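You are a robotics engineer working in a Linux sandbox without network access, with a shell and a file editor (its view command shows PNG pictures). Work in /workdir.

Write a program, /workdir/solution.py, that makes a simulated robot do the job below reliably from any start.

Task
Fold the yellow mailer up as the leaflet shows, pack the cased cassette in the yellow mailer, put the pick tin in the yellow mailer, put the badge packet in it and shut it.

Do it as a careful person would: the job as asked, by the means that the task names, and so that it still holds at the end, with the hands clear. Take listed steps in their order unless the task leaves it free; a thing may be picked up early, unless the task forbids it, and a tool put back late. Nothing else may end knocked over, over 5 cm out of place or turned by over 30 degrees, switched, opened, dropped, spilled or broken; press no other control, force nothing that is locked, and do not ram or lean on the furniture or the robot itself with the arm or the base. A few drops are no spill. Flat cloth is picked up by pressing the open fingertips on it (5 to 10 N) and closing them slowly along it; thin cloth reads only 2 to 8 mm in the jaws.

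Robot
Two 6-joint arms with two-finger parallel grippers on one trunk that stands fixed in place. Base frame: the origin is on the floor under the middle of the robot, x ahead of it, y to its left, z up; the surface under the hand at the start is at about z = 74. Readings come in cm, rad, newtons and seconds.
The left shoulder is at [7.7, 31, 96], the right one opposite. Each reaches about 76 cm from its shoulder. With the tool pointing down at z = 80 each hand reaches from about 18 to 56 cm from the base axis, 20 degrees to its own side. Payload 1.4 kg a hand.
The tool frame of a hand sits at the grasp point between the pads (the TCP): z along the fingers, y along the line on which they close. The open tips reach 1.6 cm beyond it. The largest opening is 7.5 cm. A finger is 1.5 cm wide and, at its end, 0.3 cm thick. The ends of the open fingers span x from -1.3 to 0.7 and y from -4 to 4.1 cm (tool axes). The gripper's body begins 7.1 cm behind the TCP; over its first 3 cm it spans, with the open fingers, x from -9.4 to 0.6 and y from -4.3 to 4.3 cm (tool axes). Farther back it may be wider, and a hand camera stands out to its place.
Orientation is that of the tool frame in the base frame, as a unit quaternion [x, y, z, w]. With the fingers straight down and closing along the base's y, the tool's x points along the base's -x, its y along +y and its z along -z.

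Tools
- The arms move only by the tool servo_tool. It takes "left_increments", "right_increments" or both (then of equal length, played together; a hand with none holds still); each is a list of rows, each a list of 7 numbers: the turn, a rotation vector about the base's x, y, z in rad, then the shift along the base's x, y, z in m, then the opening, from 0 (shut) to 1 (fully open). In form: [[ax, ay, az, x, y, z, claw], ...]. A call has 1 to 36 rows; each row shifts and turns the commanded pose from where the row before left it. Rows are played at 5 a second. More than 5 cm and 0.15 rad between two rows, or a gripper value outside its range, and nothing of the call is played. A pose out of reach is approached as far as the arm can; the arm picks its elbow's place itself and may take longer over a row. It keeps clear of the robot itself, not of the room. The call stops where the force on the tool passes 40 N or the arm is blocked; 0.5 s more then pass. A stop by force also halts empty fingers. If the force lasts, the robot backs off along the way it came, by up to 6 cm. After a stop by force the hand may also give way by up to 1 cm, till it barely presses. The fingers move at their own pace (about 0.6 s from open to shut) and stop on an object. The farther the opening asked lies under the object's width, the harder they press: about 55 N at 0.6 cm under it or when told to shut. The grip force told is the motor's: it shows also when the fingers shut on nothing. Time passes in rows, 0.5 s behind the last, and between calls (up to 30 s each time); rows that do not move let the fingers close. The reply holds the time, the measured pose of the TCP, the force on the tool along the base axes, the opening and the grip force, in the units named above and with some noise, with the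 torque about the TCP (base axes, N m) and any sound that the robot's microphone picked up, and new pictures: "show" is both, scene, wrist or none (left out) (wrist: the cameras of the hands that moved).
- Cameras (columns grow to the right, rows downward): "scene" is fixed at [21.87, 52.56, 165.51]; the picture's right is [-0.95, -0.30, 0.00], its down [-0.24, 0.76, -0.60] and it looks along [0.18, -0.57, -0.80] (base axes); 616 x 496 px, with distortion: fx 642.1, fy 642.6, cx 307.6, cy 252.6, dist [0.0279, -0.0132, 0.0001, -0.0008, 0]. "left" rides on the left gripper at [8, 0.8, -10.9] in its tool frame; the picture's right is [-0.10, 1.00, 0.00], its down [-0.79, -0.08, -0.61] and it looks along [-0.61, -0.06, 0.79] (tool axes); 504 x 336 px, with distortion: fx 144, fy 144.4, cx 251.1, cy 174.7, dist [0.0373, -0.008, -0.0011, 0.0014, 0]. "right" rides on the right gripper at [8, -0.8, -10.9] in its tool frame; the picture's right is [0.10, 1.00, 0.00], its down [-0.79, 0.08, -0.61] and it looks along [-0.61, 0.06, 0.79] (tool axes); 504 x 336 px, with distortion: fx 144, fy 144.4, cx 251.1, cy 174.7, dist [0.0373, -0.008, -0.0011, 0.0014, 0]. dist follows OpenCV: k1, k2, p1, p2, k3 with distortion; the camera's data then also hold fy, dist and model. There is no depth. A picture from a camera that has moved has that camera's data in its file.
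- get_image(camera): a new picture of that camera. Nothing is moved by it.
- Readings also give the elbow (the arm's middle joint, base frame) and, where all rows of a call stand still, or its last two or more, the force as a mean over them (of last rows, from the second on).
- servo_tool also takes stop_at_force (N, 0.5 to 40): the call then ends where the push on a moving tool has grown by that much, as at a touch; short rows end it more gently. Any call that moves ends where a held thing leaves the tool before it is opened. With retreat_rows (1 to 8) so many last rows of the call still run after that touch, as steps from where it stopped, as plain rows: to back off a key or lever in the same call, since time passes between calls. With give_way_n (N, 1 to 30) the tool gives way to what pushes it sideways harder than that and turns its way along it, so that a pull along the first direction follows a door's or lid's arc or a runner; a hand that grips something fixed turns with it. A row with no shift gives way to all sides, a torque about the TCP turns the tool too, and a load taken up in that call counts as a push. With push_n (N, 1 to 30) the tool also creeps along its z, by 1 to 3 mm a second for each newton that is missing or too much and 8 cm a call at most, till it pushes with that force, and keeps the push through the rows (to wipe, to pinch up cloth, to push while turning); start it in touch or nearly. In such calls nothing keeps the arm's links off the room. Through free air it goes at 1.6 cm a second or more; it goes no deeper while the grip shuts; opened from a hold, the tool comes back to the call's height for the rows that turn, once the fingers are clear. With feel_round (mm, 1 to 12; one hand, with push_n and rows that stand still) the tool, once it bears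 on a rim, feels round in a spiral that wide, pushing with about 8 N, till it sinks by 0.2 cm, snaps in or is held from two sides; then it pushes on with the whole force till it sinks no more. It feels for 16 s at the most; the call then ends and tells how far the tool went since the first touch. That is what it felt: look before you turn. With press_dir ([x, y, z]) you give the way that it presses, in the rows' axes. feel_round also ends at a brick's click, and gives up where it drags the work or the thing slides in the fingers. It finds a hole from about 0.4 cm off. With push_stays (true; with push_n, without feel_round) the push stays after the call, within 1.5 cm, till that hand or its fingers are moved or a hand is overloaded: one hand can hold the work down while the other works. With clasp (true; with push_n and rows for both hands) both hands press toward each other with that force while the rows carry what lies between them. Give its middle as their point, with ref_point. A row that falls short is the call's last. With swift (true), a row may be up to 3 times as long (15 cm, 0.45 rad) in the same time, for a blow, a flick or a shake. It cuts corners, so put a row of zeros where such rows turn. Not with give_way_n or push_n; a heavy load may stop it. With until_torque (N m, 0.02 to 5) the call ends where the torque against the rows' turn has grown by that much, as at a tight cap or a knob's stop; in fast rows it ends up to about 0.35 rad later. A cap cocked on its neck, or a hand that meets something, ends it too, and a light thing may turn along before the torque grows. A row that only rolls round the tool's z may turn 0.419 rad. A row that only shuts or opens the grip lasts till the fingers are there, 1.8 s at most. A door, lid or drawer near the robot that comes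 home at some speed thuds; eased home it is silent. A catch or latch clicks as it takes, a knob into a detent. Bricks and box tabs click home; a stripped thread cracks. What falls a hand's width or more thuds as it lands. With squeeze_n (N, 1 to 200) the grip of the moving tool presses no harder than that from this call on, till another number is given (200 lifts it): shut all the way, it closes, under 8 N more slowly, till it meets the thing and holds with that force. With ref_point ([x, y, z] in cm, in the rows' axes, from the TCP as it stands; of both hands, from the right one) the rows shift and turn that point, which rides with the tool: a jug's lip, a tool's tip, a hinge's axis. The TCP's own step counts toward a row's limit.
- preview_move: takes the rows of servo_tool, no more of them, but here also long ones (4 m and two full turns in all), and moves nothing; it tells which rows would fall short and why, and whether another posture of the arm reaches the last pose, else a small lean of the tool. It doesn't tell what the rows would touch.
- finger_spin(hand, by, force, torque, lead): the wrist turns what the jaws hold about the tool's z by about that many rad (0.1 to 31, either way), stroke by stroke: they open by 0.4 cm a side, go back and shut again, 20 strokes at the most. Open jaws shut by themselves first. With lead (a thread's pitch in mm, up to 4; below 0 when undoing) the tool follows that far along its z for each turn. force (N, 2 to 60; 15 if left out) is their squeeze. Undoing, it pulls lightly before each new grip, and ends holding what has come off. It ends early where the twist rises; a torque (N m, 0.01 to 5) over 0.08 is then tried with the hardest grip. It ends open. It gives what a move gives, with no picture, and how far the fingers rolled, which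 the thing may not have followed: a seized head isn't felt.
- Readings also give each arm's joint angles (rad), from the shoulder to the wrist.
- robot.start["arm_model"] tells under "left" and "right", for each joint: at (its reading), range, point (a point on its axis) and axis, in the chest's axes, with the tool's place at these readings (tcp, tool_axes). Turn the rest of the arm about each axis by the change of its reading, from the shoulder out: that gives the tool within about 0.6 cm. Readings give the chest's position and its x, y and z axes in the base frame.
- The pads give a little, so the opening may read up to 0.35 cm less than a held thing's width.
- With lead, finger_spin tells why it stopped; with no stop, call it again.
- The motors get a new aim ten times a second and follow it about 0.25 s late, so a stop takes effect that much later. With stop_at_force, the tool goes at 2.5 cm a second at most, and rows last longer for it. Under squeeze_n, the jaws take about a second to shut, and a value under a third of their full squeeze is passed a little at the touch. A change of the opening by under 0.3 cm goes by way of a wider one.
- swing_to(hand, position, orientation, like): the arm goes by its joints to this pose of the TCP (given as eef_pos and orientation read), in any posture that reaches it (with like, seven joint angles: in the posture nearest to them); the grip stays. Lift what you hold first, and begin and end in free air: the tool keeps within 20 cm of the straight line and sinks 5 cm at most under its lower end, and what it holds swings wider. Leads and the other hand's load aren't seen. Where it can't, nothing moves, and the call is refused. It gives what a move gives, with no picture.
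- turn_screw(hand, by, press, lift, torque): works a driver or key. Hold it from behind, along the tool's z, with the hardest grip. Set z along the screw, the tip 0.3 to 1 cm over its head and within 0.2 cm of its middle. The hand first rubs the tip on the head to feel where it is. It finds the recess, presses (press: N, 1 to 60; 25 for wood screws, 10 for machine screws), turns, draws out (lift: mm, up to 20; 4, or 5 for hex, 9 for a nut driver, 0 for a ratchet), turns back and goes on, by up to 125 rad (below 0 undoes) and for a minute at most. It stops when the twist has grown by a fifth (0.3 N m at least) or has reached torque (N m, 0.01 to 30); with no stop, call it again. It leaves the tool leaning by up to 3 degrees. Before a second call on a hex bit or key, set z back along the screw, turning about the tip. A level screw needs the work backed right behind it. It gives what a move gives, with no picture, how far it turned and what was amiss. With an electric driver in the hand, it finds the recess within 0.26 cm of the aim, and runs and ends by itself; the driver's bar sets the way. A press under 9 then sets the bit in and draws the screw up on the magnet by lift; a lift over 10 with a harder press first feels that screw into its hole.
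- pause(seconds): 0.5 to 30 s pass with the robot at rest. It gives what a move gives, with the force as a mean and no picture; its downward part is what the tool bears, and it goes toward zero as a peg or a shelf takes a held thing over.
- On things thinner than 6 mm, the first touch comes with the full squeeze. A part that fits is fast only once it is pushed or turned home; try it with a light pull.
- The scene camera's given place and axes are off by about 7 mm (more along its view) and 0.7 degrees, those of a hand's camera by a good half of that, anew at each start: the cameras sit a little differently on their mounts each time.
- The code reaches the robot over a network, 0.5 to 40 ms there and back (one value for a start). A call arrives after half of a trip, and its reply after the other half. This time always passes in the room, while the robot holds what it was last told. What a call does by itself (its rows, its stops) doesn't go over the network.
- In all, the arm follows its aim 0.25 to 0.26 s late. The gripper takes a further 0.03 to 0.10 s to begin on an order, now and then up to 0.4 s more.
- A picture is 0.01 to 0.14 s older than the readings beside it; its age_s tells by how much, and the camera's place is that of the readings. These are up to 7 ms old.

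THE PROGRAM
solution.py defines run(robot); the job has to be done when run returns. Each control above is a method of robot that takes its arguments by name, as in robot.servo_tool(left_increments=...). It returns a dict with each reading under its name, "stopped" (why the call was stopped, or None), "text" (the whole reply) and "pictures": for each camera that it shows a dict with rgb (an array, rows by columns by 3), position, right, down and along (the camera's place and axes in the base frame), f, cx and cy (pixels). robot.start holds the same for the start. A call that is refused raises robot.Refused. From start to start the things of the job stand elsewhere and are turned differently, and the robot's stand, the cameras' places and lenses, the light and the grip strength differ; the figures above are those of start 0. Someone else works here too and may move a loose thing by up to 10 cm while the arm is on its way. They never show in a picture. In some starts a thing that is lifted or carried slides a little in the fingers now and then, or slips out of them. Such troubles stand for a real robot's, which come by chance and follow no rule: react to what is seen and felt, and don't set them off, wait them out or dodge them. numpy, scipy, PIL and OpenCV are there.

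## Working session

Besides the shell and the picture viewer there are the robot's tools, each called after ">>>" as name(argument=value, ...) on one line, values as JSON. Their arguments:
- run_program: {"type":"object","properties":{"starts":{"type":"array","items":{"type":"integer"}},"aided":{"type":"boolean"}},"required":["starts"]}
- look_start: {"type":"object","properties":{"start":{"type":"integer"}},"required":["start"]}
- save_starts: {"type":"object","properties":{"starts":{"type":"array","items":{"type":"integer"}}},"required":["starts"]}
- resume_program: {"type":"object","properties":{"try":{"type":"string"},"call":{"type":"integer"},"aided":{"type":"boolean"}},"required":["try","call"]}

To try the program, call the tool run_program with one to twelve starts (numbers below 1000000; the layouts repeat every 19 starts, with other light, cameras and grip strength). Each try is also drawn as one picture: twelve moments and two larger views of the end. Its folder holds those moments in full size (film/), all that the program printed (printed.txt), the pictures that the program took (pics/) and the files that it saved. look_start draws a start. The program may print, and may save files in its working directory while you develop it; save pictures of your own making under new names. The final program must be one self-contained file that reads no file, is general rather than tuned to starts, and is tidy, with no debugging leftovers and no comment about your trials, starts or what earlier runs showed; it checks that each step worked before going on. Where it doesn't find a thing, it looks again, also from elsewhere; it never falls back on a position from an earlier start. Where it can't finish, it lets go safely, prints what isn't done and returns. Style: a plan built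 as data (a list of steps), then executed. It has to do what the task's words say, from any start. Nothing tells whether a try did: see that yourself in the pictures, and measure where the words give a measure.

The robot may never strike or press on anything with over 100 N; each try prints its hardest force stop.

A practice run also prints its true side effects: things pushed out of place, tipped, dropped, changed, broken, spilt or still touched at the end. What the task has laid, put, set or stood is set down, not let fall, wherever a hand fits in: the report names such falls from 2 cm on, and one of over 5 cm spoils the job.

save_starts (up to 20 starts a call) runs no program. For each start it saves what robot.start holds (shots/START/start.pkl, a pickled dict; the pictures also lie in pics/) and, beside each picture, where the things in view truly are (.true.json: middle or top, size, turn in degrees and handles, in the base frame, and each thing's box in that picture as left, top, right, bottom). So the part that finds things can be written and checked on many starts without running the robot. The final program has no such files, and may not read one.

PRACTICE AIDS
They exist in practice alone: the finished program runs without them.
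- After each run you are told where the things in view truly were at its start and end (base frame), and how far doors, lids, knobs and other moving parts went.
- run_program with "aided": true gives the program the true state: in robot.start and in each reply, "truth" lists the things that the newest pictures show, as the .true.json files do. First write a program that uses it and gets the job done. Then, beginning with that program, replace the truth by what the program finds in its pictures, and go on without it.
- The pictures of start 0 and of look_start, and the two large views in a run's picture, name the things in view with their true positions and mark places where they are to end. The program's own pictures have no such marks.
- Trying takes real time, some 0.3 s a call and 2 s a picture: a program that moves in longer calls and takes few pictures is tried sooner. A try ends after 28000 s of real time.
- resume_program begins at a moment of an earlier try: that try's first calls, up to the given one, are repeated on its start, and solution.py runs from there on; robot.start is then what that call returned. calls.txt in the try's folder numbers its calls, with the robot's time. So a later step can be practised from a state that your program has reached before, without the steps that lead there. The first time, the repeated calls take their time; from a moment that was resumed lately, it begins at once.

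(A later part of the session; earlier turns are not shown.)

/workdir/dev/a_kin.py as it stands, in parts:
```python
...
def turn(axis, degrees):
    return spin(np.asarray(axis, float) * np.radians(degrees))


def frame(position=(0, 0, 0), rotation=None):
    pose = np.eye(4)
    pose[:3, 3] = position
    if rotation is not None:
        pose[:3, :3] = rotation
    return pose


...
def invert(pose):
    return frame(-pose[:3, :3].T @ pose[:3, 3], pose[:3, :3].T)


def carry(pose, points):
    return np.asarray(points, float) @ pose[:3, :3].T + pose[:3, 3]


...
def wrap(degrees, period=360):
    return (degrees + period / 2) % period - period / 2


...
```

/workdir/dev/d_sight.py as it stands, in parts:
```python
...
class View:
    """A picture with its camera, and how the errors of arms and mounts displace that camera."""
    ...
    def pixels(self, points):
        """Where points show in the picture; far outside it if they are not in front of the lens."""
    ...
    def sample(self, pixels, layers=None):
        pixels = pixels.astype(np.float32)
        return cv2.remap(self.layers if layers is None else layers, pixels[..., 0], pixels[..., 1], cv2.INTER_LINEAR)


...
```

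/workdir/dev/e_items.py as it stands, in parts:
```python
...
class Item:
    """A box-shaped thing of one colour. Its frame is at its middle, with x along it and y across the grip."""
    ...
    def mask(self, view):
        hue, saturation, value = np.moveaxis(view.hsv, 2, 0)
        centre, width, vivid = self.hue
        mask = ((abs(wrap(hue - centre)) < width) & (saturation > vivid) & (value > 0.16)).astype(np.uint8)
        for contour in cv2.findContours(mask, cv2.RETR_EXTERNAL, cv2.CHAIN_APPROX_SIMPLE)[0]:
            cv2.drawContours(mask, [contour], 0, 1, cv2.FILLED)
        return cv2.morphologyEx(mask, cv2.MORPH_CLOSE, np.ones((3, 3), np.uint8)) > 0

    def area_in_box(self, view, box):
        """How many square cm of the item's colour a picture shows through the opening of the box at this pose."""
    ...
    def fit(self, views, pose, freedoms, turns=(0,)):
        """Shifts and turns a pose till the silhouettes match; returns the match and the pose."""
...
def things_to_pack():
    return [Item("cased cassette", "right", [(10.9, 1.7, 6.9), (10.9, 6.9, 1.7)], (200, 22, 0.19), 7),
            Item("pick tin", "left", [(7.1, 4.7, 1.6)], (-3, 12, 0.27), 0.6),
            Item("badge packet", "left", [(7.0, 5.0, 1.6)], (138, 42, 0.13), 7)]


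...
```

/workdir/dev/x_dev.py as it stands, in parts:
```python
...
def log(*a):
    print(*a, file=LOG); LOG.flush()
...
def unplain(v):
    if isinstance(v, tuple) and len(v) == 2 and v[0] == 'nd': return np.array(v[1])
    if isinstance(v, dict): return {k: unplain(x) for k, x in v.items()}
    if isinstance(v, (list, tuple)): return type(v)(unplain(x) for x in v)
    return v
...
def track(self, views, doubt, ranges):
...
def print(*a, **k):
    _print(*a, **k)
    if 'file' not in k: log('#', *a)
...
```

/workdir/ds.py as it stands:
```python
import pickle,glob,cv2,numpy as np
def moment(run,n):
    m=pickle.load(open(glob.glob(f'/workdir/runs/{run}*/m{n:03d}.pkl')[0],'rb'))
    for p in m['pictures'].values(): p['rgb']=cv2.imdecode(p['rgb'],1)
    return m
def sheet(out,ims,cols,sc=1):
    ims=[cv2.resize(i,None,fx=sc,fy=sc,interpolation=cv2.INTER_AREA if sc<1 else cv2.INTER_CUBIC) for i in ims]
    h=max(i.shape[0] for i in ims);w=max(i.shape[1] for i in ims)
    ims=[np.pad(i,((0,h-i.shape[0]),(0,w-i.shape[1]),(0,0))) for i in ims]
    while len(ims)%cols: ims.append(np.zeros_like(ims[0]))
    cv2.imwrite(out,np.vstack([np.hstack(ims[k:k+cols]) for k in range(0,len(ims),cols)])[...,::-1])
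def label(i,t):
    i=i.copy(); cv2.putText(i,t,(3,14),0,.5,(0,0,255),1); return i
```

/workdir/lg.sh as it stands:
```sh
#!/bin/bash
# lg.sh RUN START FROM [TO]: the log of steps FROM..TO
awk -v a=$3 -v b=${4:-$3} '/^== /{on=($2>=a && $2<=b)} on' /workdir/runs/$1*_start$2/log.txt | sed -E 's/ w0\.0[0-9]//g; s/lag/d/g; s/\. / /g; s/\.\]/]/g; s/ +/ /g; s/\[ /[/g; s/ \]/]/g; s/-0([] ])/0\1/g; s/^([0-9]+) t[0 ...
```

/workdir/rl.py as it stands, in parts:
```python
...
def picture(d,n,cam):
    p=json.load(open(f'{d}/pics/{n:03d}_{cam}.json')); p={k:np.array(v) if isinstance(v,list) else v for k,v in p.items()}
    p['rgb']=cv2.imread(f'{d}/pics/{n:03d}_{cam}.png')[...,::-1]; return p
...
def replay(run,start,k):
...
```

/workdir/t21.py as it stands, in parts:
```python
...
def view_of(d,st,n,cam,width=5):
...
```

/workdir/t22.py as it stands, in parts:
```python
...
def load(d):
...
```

View /workdir/v.png

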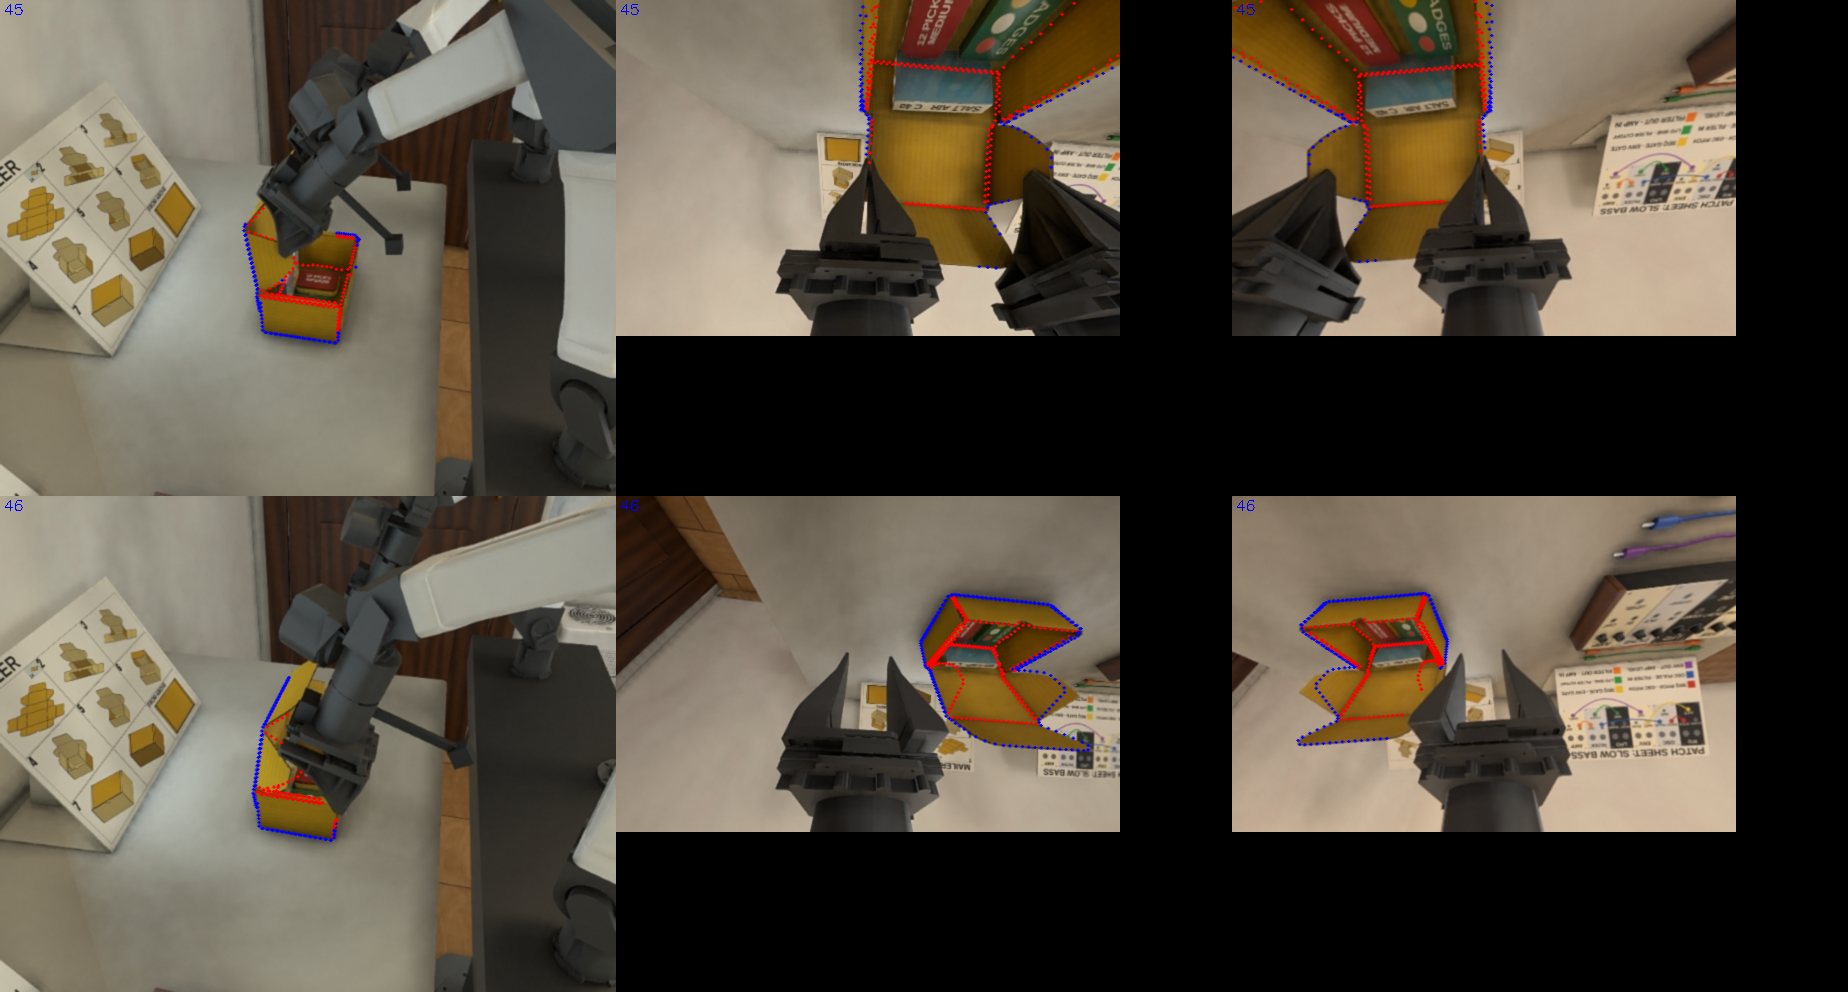

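```bash
cd /workdir && cat t21.py | head -30; ls runs/075_start52/pics | grep png | sed -n '19,30p' | tr '\n' ' '; cat > t25.py <<'P'
import sys,glob,json
exec(open('rl.py').read().split("if __name__")[0])
d='runs/075_start52'
ims=[]
it=things_to_pack()[2]
for f in sys.argv[1:]:
    n,c=f.split('_'); p=picture(d,int(n),c)
    v=View(p,np.zeros((6,1)),np.zeros(1),np.array([[0,0,0,1.]]))
    m=it.mask(v); im=p['rgb'].copy()
    q=v.pixels(np.array([51.2,26.2,74.8])).astype(int); r=70 if c!='scene' else 45
    sl=(slice(max(0,q[1]-r),q[1]+r),slice(max(0,q[0]-r),q[0]+r))
    a=im[sl]; b=np.dstack([m[sl]*255]*3).astype(np.uint8)
    h=v.hsv[sl]; c0=h[r-12:r+12,r-12:r+12].reshape(-1,3); print(f,np.percentile(c0,[10,25,50,75,90],axis=0).round(2).T.tolist())
    ims+=[cv2.resize(x,(420,420),interpolation=cv2.INTER_NEAREST) for x in (a,b)]
sheet('/workdir/v.png',ims,4)
P
python3 t25.py 027_left 028_scene
```

```text
import sys,glob,json,re
from rl import *
def cases():
    for d in sorted(glob.glob('runs/07[012]_start*')):
        S=pickle.load(open(d+'/states.pkl','rb')); 
        calls=open(d+'/calls.txt').read().splitlines(); st0=unplain(next(iter(S.values())))
        total=sum('get_image' in c for c in calls[st0['call']:])
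        files=sorted(int(f.split('/')[-1].split('_')[0]) for f in glob.glob(d+'/pics/*.png'))
        step=0; n_in=0
        for l in open(d+'/log.txt'):
            if l.startswith('=='): step=int(l.split()[1]); n_in=0
            m=re.match(r'\s+FIT cased cassette pics\.\.(\d+) ([\d.]+) \[(.*?)\] size\[(.*?)\] err\[(.*?)\]',l)
            if m and n_in<2 and step in S:
                n_in+=1
                est=np.array(m[3].split(),float); err=np.array(m[5].split(),float)
                yield d,unplain(S[step]),files[int(m[1])-1-total],est-err,np.array(m[4].split(),float),float(m[2])
def view_of(d,st,n,cam,width=5):
    p=picture(d,n,cam)
    class R: start={**st['start'],**{f'{s}_eef_pos':st['hands']['command'][s][:3,3] for s in SIDES},**{f'{s}_orientation':Rotation.from_matrix(st['hands']['command'][s][:3,:3]).as_quat() for s in SIDES},'left_gripper_width':4,'right_gripper_width':width}
    if cam in SIDES:
        sg=SIDES[cam]; r=unit([0.10*sg,1,0]); a=unit([-0.61,0.06*sg,0.79]); dn=np.cross(a,r)
        mount=frame((8,-0.8*sg,-10.9),np.c_[r,dn,np.cross(r,dn)])
        T=frame(p['position'],np.c_[p['right'],p['down'],p['along']])@invert(mount)
        R.start[f'{cam}_eef_pos']=T[:3,3]; R.start[f'{cam}_orientation']=Rotation.from_matrix(T[:3,:3]).as_quat()
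    H=Hands(R); m=Mailer(H); vars(m).update(st['mailer'])
    for h in SIDES: H.arm[h].error=m.errors[m.columns(h)]
    return m.view(cam,p)
if __name__=='__main__':
    ims=[]
    for d,st,n,truth,size,old in cases():
021_scene.png 022_right.png 023_left.png 024_scene.png 025_left.png 028_left.png 029_scene.png 030_left.png 032_scene.png 033_left.png 035_left.png 036_scene.png Traceback (most recent call last):
  File "/workdir/t25.py", line 7, in <module>
    n,c=f.split('_'); p=picture(d,int(n),c)
                        ~~~~~~~^^^^^^^^^^^^
  File "<string>", line 8, in picture
FileNotFoundError: [Errno 2] No such file or directory: 'runs/075_start52/pics/027_left.json'
```

View /workdir/v.png

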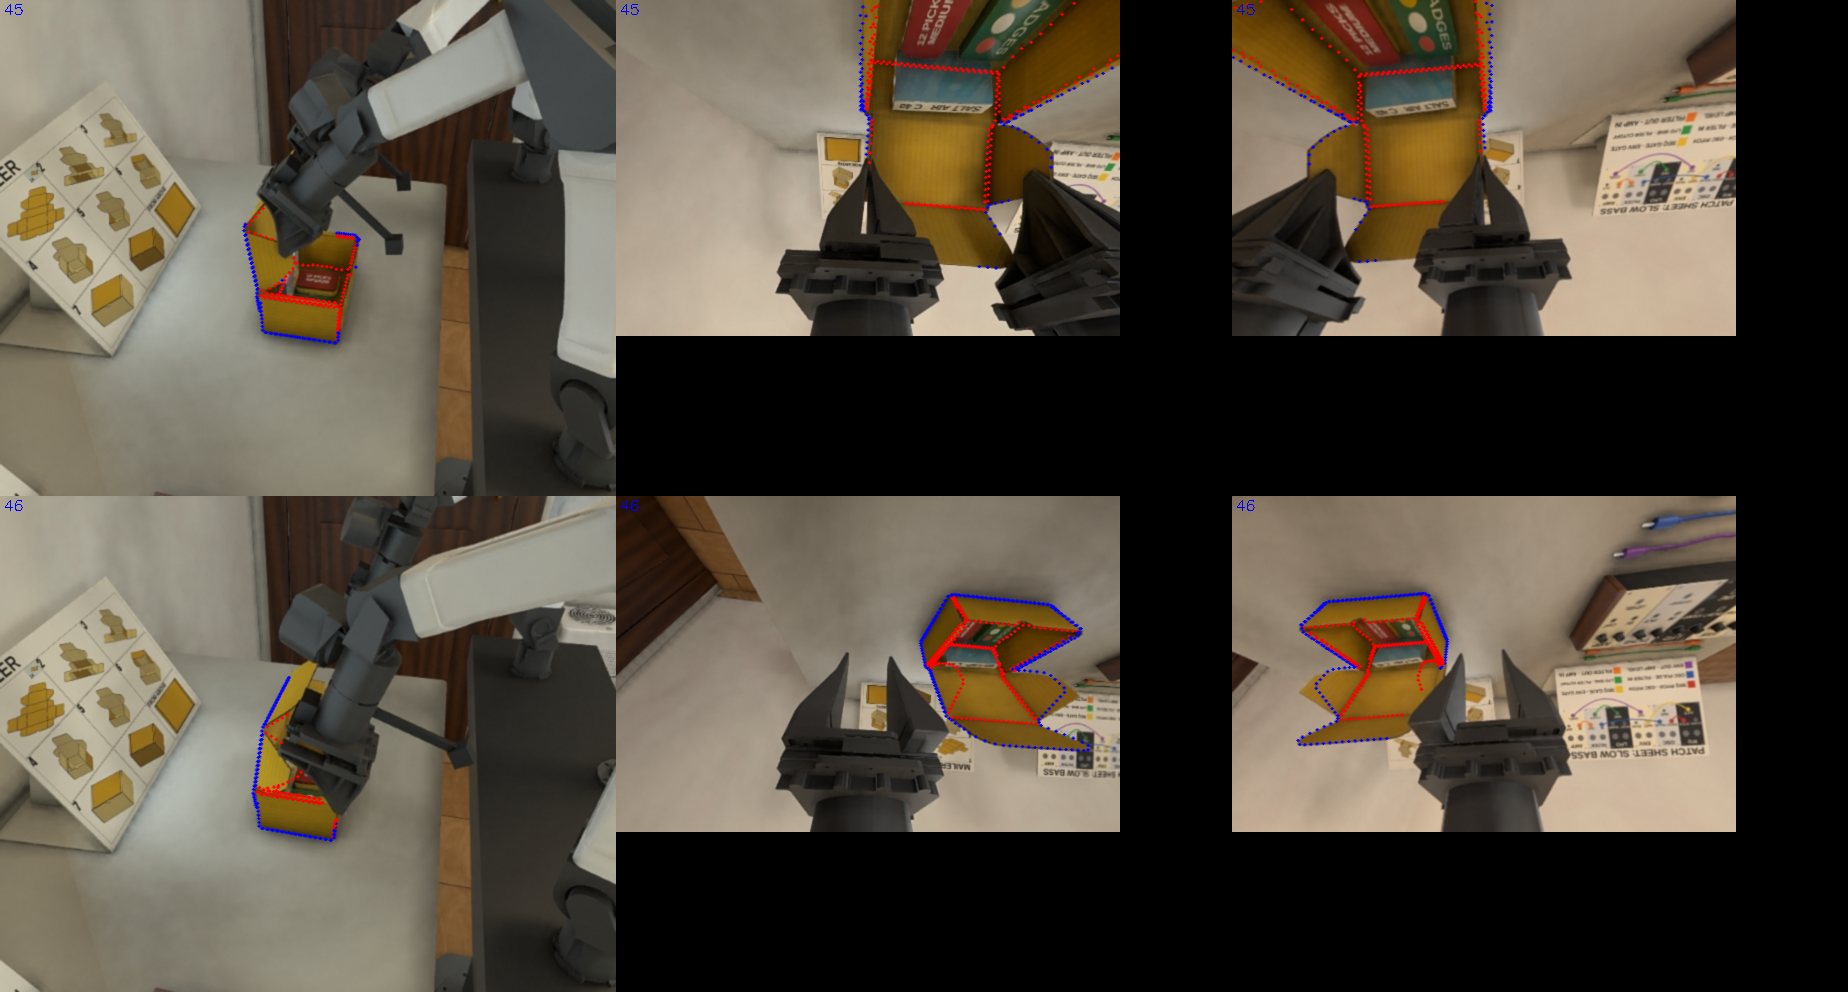

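```bash
cd /workdir && python3 t25.py 028_left 029_scene 033_left 024_scene
```

```text
028_left [[173.3, 186.06, 191.54, 210.03, 305.36], [0.09, 0.14, 0.22, 0.29, 0.31], [0.45, 0.48, 0.5, 0.58, 0.77]]
029_scene [[27.35, 32.73, 62.84, 149.88, 212.38], [0.04, 0.1, 0.12, 0.19, 0.24], [0.14, 0.15, 0.18, 0.34, 0.5]]
033_left [[33.58, 109.73, 172.1, 198.79, 212.83], [0.02, 0.03, 0.08, 0.17, 0.21], [0.43, 0.49, 0.53, 0.58, 0.63]]
024_scene [[64.29, 160.18, 170.19, 174.88, 191.46], [0.04, 0.13, 0.22, 0.27, 0.29], [0.46, 0.47, 0.49, 0.65, 0.75]]
```

View /workdir/v.png

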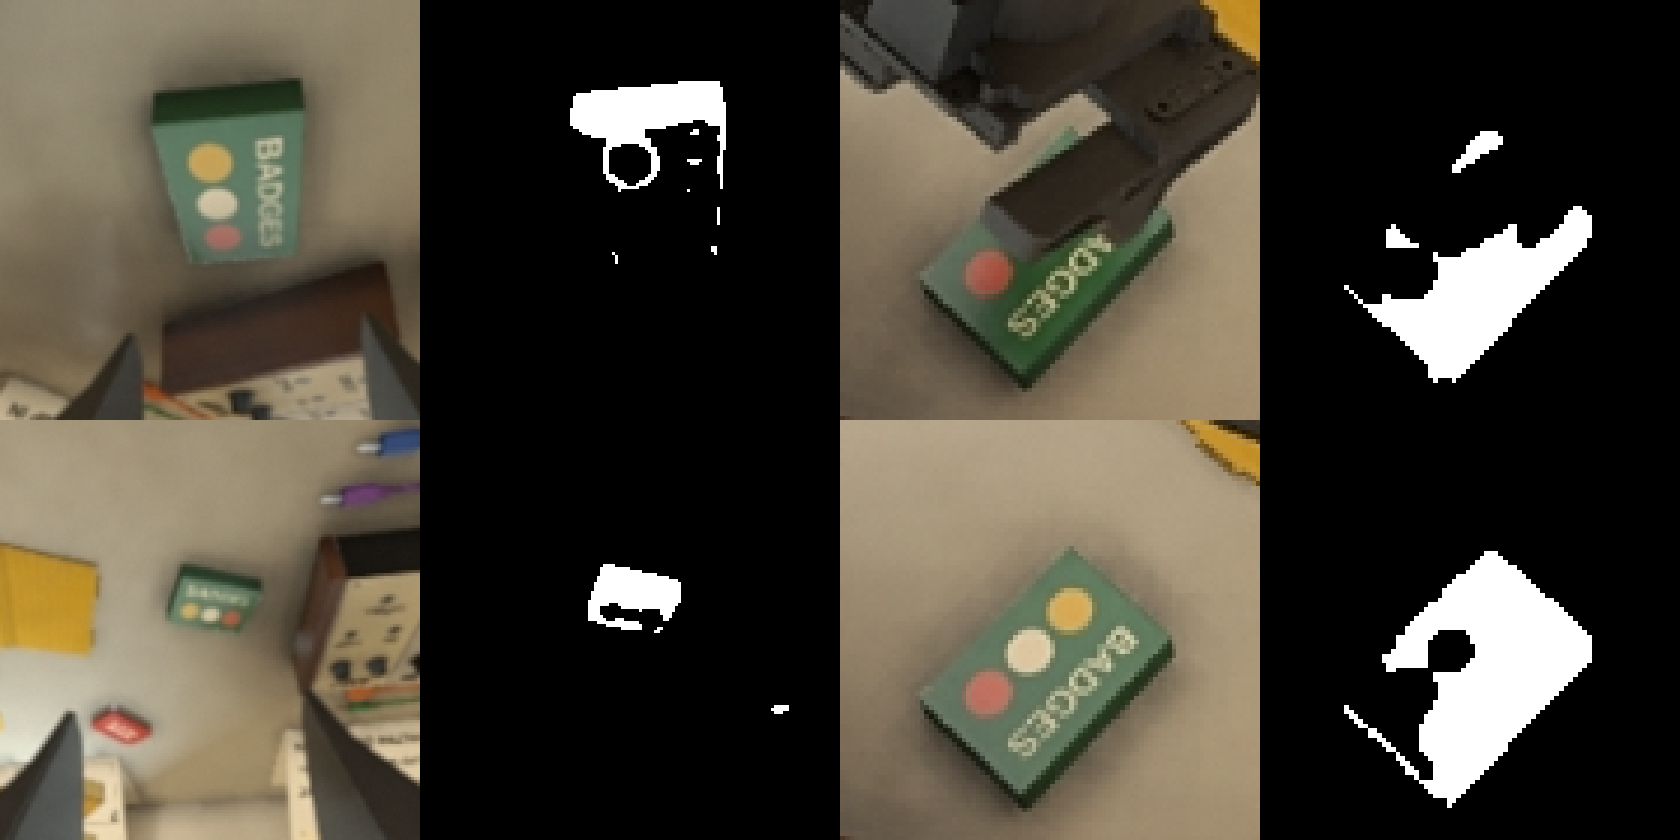

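```bash
cd /workdir && cat > t26.py <<'P'
from rl import *
import re
items=things_to_pack()
def hues(it,v,pose,size):
    it.size=np.array(size); 
    g=np.array(list(product(np.linspace(-.42,.42,12),np.linspace(-.42,.42,12))))
    if size[2]>3:
        s=np.sign(carry(invert(pose),v.eye)[1]); P=np.c_[g[:,0]*size[0],np.full(len(g),s*size[1]/2),g[:,1]*size[2]]
    else: P=np.c_[g*size[:2],np.full(len(g),size[2]/2)]
    P=carry(pose,P); q=v.pixels(P); ok=v.sample(q)[:,2]>np.linalg.norm(P-v.eye,axis=1)
    if ok.mean()<0.8 or np.ptp(q,axis=0).min()<14: return None
    q=q[ok].round().astype(int); h=v.hsv[q[:,1].clip(0,v.hsv.shape[0]-1),q[:,0].clip(0,v.hsv.shape[1]-1)]
    return h
for d in sorted(glob.glob('runs/07[0-5]_start*')):
    S=pickle.load(open(d+'/states.pkl','rb'))
    if 0 not in S or 1 not in S: continue
    run,start=re.match(r'runs/(\d+)_start(\d+)',d).groups()
    try: m,V,L,A=replay(run,start,0)
    except Exception as e: continue
    st=unplain(S[1]); out=f'{run} {start}'
    for it in items:
        s=st['items'][it.name]; out+=f' | {it.name.split()[1]}'
        for v in V:
            h=hues(it,v,s['pose'],list(s['size']))
            if h is None: continue
            c=it.hue[0]; k=(abs(wrap(h[:,0]-c))<70)&(h[:,1]>0.1)
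            if k.mean()>0.3: out+=' %.0f-%.0f/%.2f'%(*(c+np.percentile(wrap(h[k,0]-c),[20,80])),np.median(h[k,1]))
    print(out)
print()
for start in (42,44,47,49,50):
    d=f'runs/075_start{start}'; step=0
    for l in open(d+'/log.txt'):
        if l.startswith('=='): step=int(l.split()[1]); n=0
        mm=re.match(r'\s+LOOK(\d+) .*? ok',l)
        if mm and step in (15,16,17,18) and n<2:
            n+=1; m,V,L,A=replay('075',start,int(mm[1])); m.track(V,L['doubt'],L['ranges'])
            print(start,step,*[f'{it.name.split()[1]} {np.array([it.area_in_box(v,m.pose) for v in V])}' for it in items])
P
python3 t26.py
```

```text
Traceback (most recent call last):
  File "/workdir/t26.py", line 24, in <module>
    h=hues(it,v,s['pose'],list(s['size']))
  File "/workdir/t26.py", line 10, in hues
    P=carry(pose,P); q=v.pixels(P); ok=v.sample(q)[:,2]>np.linalg.norm(P-v.eye,axis=1)
                                       ~~~~~~~~~~~^^^^^
IndexError: index 2 is out of bounds for axis 1 with size 1
```

```bash
cd /workdir && sed -i 's/ok=v.sample(q)\[:,2\]/ok=v.sample(q[None])[0,:,2]/' t26.py && python3 t26.py
```

```text
070 19 | cassette 201-204/0.43 | tin | packet 91-132/0.20
070 20 | cassette 206-206/0.51 | tin 5-10/0.60 25-40/0.22 6-37/0.39 | packet 110-134/0.35 126-154/0.27
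070 21 | cassette 201-204/0.35 204-206/0.46 | tin 3-10/0.52 2-6/0.48 | packet
070 24 | cassette | tin 2-4/0.60 | packet 142-150/0.30 110-130/0.13 127-140/0.21
071 20 | cassette 205-206/0.51 | tin 5-10/0.62 25-39/0.23 6-37/0.39 | packet 110-134/0.36 126-155/0.26
071 21 | cassette 201-204/0.35 204-205/0.46 | tin 4-12/0.51 2-6/0.48 | packet
071 29 | cassette | tin -7--3/0.48 -1-2/0.50 | packet 135-145/0.39 141-161/0.34
071 35 | cassette 204-205/0.48 | tin 2-5/0.57 1-8/0.42 | packet 123-136/0.32
072 20 | cassette 206-206/0.50 | tin 5-10/0.62 25-39/0.21 6-36/0.40 | packet 105-134/0.34 122-154/0.27
072 21 | cassette 201-204/0.35 204-205/0.46 | tin 4-11/0.56 2-6/0.48 | packet
072 29 | cassette | tin -6--3/0.49 -1-2/0.50 | packet 136-145/0.40 141-160/0.34
074 26 | cassette 202-206/0.26 | tin 2-7/0.46 | packet 130-141/0.34
074 32 | cassette 207-209/0.39 | tin -5--1/0.44 3-4/0.41 -8--2/0.33 | packet 112-144/0.24
074 39 | cassette 204-208/0.26 | tin 1-4/0.52 24-42/0.21 4-10/0.50 | packet 107-132/0.33 123-139/0.35
074 41 | cassette 205-206/0.40 | tin -3--0/0.44 | packet 159-167/0.25
075 42 | cassette 210-210/0.56 209-210/0.55 | tin -10--2/0.37 -13--6/0.43 | packet 129-148/0.34
075 44 | cassette 204-206/0.48 203-205/0.34 205-206/0.43 | tin 4-6/0.65 | packet 127-159/0.22 137-147/0.27
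075 47 | cassette 207-208/0.39 208-209/0.27 | tin 5-7/0.64 5-8/0.54 -11--6/0.43 | packet 179-184/0.24
075 49 | cassette 196-202/0.17 206-208/0.54 | tin 2-3/0.62 -5--2/0.44 | packet 129-140/0.39 138-160/0.31
075 50 | cassette 203-205/0.43 201-205/0.19 | tin -18--7/0.37 | packet 164-183/0.23
075 52 | cassette 208-209/0.56 | tin -7--4/0.47 | packet 168-179/0.25 138-187/0.20 153-183/0.18

42 15 cassette [26.6  0.   0. ] tin [0. 0. 0.] packet [0. 0. 0.]
42 16 cassette [25.7 31.9 34. ] tin [0. 0. 0.] packet [0.  8.6 5.7]
44 15 cassette [0. 0. 0.] tin [0. 0. 0.] packet [0. 0. 0.]
44 16 cassette [ 0.  34.  26.1] tin [0. 0. 0.] packet [ 0.   4.3 10.4]
44 17 cassette [ 0.  31.9 29.4] tin [0.  8.1 5.4] packet [0.  2.3 3.2]
44 18 cassette [ 0.  31.9 31.6] tin [0.  7.9 5.1] packet [6.3 9.8 4.3]
47 15 cassette [0. 0. 0.] tin [0. 0. 0.] packet [0. 0. 0.]
47 16 cassette [ 0.  32.9 33.8] tin [0. 0. 0.] packet [7.3 1.4 0.7]
47 17 cassette [26.1 59.4 41.1] tin [0.6 3.  0. ] packet [1.  0.4 0.3]
47 17 cassette [25.4 59.7 41.2] tin [0.5 3.  0. ] packet [1.1 0.3 0.2]
49 15 cassette [2.6 0.  0. ] tin [0. 0. 0.] packet [0. 0. 0.]
49 16 cassette [1.5 0.  0. ] tin [0. 0. 0.] packet [0. 0. 0.]
49 16 cassette [1.7 0.  0. ] tin [0. 0. 0.] packet [0. 0. 0.]
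49 17 cassette [ 2.2 30.2 20.5] tin [0.  9.7 6.6] packet [1.5 8.4 7. ]
49 18 cassette [ 1.5 33.3 29. ] tin [0.  9.3 6.5] packet [ 2.3 11.5  8.1]
50 15 cassette [0. 0. 0.] tin [0. 0. 0.] packet [0. 0. 0.]
50 16 cassette [ 0.  18.2 13.2] tin [0. 0. 0.] packet [ 0.  21.9 26.6]
50 17 cassette [32.3 24.   0. ] tin [0. 0. 0.] packet [ 1.6 16.6  0. ]
50 17 cassette [32.4 23.5  0. ] tin [0. 0. 0.] packet [ 1.6 16.6  0. ]
```

```bash
cd /workdir && ./lg.sh 075 49 16 | cut -c1-200 | head -40; grep -h "SEARCH cased" runs/075_start4[247]/log.txt runs/075_start50/log.txt | cut -c1-130; sed -n '/def clear_range/,/^class Outline/p' dev/d_sight.py | head -50
```

```text
== 16 pack the cased cassette call 374 t 499
 SEARCH cased cassette pics..140 0.53 [43.3 -29.8 77.5 12.2] size[10.9 1.7 6.9] err[-3.8 2.8 0 -67.8]
377 1250>1008 R[21.6 -3.7 21.6] d[-0.5 0.1 0.5] F[1 -1 -1] w7.47
 SEARCH cased cassette pics..142 0.50 [43.2 -27.6 77.5 174.4] size[10.9 1.7 6.9] err[-3.9 5 0 -85.6]
380 1250>1008 R[11.6 6.4 22.2] d[-0.5 -0.1 0] F[2 -2 -1] w7.47
 SEARCH cased cassette pics..144 0.50 [43.8 -29.8 77.5 -167.7] size[10.9 1.7 6.9] err[-3.3 2.8 0 -67.7]
383 1250>1008 R[7.3 -9.8 22] d[-0.1 0.1 0.2] F[0 1 1] w7.47
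 SEARCH cased cassette pics..146 0.56 [44.4 -30.3 77.5 14.2] size[10.9 1.7 6.9] err[-2.7 2.3 0 -65.8]
386 1250>1008 R[33.8 4 22] d[-0.6 0.4 0.1] F[0 -3 -1] w7.47
 SEARCH cased cassette pics..148 0.51 [43.7 -29.6 77.5 -168.4] size[10.9 1.7 6.9] err[-3.4 3 0 -68.4]
389 1250>1008 R[35.9 -9.6 22] d[-0.7 0 0] F[-1 2 0] w7.47
 SEARCH cased cassette pics..150 0.51 [44.2 -29.5 77.5 -168.4] size[10.9 1.7 6.9] err[-2.9 3.1 0 -68.4]
# Trouble (pack the cased cassette): the cased cassette is not to be seen.
392 1820>1809 R[36.4 -9.8 22] d[-0.5 0.2 0] F[0 -4 -3] w7.47
393 1820>1809 L[-21.1 -5.8 17.2] d[0 0 0] F[1 0 -1] w4.94
394 1812>976 R[21.9 -6.1 16.9] d[-0.7 0.5 0.2] F[0 -1 -1] w3.99 L[-21 -5.8 17.3] d[0.1 0.1 0.1] F[1 0 -1] w4.02
395 257>1918 R[21.3 -5.8 17] d[-0.2 0.2 0.1] F[2 -1 -2] w3.99
396 257>1918 L[-20.9 -5.8 17.3] d[0 0.1 0] F[-3 -4 -2] w4.02
 LOOK37 pics..153 ok 0.84/859 0.4s M[39.5 -3 73.7 -90.2] err[0.4 -0.6 -0.2] 
 LOOK38 pics..156 ok 0.84/860 0.3s M[39.5 -3 73.8 -90.2] err[0.4 -0.6 -0.2] 
# Not yet done: pack the cased cassette.
 SEARCH cased cassette pics..158 0.47 [46.3 -32.6 77.5 57.3] size[10.9 1.7 6.9] err[-0.8 0 0 -22.7]
405 1250>1008 R[21 -3.6 21.9] d[0.1 0.1 0.2] F[0 0 -1] w7.46
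 SEARCH cased cassette pics..160 0.54 [44.2 -30 77.5 -166.9] size[10.9 1.7 6.9] err[-2.9 2.6 0 -66.9]
408 1250>1008 R[11.2 6.7 22.3] d[-0.1 -0.3 0] F[1 -1 -1] w7.46
 SEARCH cased cassette pics..162 0.64 [47.4 -33.1 77.5 80.1] size[10.9 1.7 6.9] err[0.3 -0.5 0 0.1]
411 1253>1173 R[27.9 -3.8 11.3] d[0.2 -0.1 0.2] F[0 2 0] w4.98
 FIT cased cassette pics..163 0.84 [47.3 -33.2 77.5 78.6] size[10.9 1.7 6.9] err[0.2 -0.6 0 -1.4]
413 1253>1182 R[30.3 7.7 10.4] d[-0.1 0.1 0.1] F[0 -9 -1] w4.98
414 1253>1183 R[30.1 8 4.8] d[0 -0.1 -0.2] F[0 1 2] w4.98
415 1253>1184 R[30.1 7.9 4.6] d[0 0 0] F[1 0 0] w1.66 g24
416 1253>1185 R[30.2 7.7 8] d[0 0.1 0.6] F[1 -1 -2] w1.66 g24 cassette[46.9 -32.6 80.8 79 91]
417 1264 R[14 -0.3 15.1] d[-0.1 0.2 0.6] F[-2 3 -2] w1.66 g24 cassette[39 -16.5 88 91 86]
418 1266>1193 R[-0.1 0.6 14.6] d[0 0.2 0.1] F[9 -8 -3] w1.66 g25 cassette[40 -2.5 87.5 91 85]
419 1266>1195 R[-0.2 3.2 5] d[0.1 0.1 -0.3] F[0 0 1] w1.66 g24 cassette[42.2 -2.2 77.8 91 85]
420 1266>1197 R[-0.2 3.2 4.9] d[0.1 0.1 -0.3] F[1 -1 -1] w2.69
421 1266>1198 R[-0.1 1 14.2] d[0 -0.1 0.5] F[0 1 -2] w2.69
422 1267>976 R[21.2 -5.4 17.2] d[-0.1 -0.2 -0.1] F[0 1 1] w3.97
 LOOK39 pics..166 ok 0.80/857 0.3s M[39.8 -3.1 73.7 -91.7] err[0.5 -0.7 -0.7] 
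   SEARCH cased cassette pics..18 0.89 [  51.2  -38.5   77.5 -163.4] size[10.9  1.7  6.9] err[-1.2 -0.7  0.   0.6]
   SEARCH cased cassette pics..21 0.90 [ 32.7 -38.9  77.5   0.6] size[10.9  1.7  6.9] err[-1.2 -0.6  0.  -0.4]
   SEARCH cased cassette pics..68 0.90 [ 45.9 -36.4  77.5  60.9] size[10.9  1.7  6.9] err[-1.3 -0.6  0.   0.9]
   SEARCH cased cassette pics..139 0.90 [ 45.9 -36.4  77.5  61.3] size[10.9  1.7  6.9] err[-1.3 -0.6  0.   1.3]
   SEARCH cased cassette pics..18 0.94 [ 50.4 -36.9  77.5 -44.4] size[10.9  1.7  6.9] err[ 0.1 -0.6  0.  -0.4]
   SEARCH cased cassette pics..21 0.92 [ 34.1 -37.3  77.5 -21.6] size[10.9  1.7  6.9] err[ 0.1 -0.3  0.  -1.6]
   SEARCH cased cassette pics..54 0.90 [ 44.5 -36.4  77.5  80.1] size[10.9  1.7  6.9] err[ 0.1 -0.3  0.   0.1]
   SEARCH cased cassette pics..131 0.92 [ 44.4 -36.5  77.5  79.9] size[10.9  1.7  6.9] err[ 0.  -0.4  0.  -0.1]
   SEARCH cased cassette pics..18 0.87 [  36.   -46.2   77.5 -177. ] size[10.9  1.7  6.9] err[ 0.   0.7  0.  -1. ]
   SEARCH cased cassette pics..124 0.87 [ 36.  -46.   77.5   2.7] size[10.9  1.7  6.9] err[-0.   0.9  0.  -1.3]
   SEARCH cased cassette pics..18 0.55 [ 63.1   6.2  74.9 100.1] size[10.9  6.9  1.7] err[ 21.7  38.6  -2.5 -38.9]
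   SEARCH cased cassette pics..20 0.86 [ 40.6 -32.1  77.5 137.2] size[10.9  1.7  6.9] err[-0.8  0.3  0.  -1.8]
   SEARCH cased cassette pics..23 0.85 [ 35.7 -34.4  77.5  -0.2] size[10.9  1.7  6.9] err[-0.7  0.4  0.  -0.2]
   SEARCH cased cassette pics..53 0.71 [ 52.2 -31.   77.5  55.5] size[10.9  1.7  6.9] err[-1.6  1.   0.  15.5]
   SEARCH cased cassette pics..130 0.73 [ 52.9 -31.5  77.5  42.3] size[10.9  1.7  6.9] err[-0.9  0.5  0.   2.3]
    def clear_range(self, balls):
        """For each pixel, how far the camera sees before the robot is in the way."""
        height, width = self.rgb.shape[:2]
        grid = (np.mgrid[:height // self.COARSE, :width // self.COARSE] + 0.5) * self.COARSE - 0.5
        rays = self.rays(np.dstack(grid[::-1]))
        clear = np.full(len(rays), 500.0)
        for *centre, radius in balls:
            centre = centre - self.eye
            distance = np.linalg.norm(centre)
            if distance > radius + 2.5:
                covered = rays @ centre > np.sqrt(distance ** 2 - radius ** 2)
                clear[covered] = np.minimum(clear[covered], distance - radius / 2)
        clear = clear.reshape(grid.shape[1:]).astype(np.float32)
        return cv2.resize(clear, (width, height), interpolation=cv2.INTER_NEAREST)

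    def sample(self, pixels, layers=None):
        pixels = pixels.astype(np.float32)
        return cv2.remap(self.layers if layers is None else layers, pixels[..., 0], pixels[..., 1], cv2.INTER_LINEAR)


# ---------------------------------------------------------------- finding the mailer

class Outline:
```

```bash
cd /workdir && cat > t27.py <<'P'
from t21 import *
d='runs/075_start49'; S=pickle.load(open(d+'/states.pkl','rb')); st=unplain(S[16])
files=sorted((int(f.split('/')[-1].split('_')[0]),f.split('_')[-1][:-4]) for f in glob.glob(d+'/pics/*.png'))
total=sum('get_image' in c for c in open(d+'/calls.txt'))
it=things_to_pack()[0]; true=frame((47.4,-33.1,77.5),turn(Z,80)); ims=[]
for n in (140,142,144,146,148,150):
    V=[view_of(d,st,*files[k-1-total],7.5) for k in (n-1,n)]
    for v in V: v.layers[...,2]=V[1].layers[...,2].max() if v is V[0] else v.layers[...,2]
    print(n,[round(it.fit([v],true,Item.SLIDING)[0],2) for v in V],round(it.fit(V,true,Item.SLIDING)[0],2))
    for v in V:
        q=v.pixels(true[:3,3]).astype(int); r=55
        im=np.clip(v.rgb,0,255).astype(np.uint8); m=it.mask(v)
        cv2.drawContours(im,cv2.findContours(m.astype(np.uint8),cv2.RETR_EXTERNAL,cv2.CHAIN_APPROX_NONE)[0],-1,(255,0,0),1)
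        ims.append(cv2.resize(cv2.getRectSubPix(im,(2*r,2*r),(float(q[0]),float(q[1]))),(260,260),interpolation=cv2.INTER_NEAREST))
sheet('/workdir/v.png',ims,6)
P
python3 t27.py
```

```text
140 [np.float64(0.21), np.float64(0.87)] 0.48
142 [np.float64(0.21), np.float64(0.87)] 0.47
144 [np.float64(0.2), np.float64(0.86)] 0.46
146 [np.float64(0.22), np.float64(0.86)] 0.47
148 [np.float64(0.2), np.float64(0.87)] 0.49
150 [np.float64(0.2), np.float64(0.82)] 0.4
```

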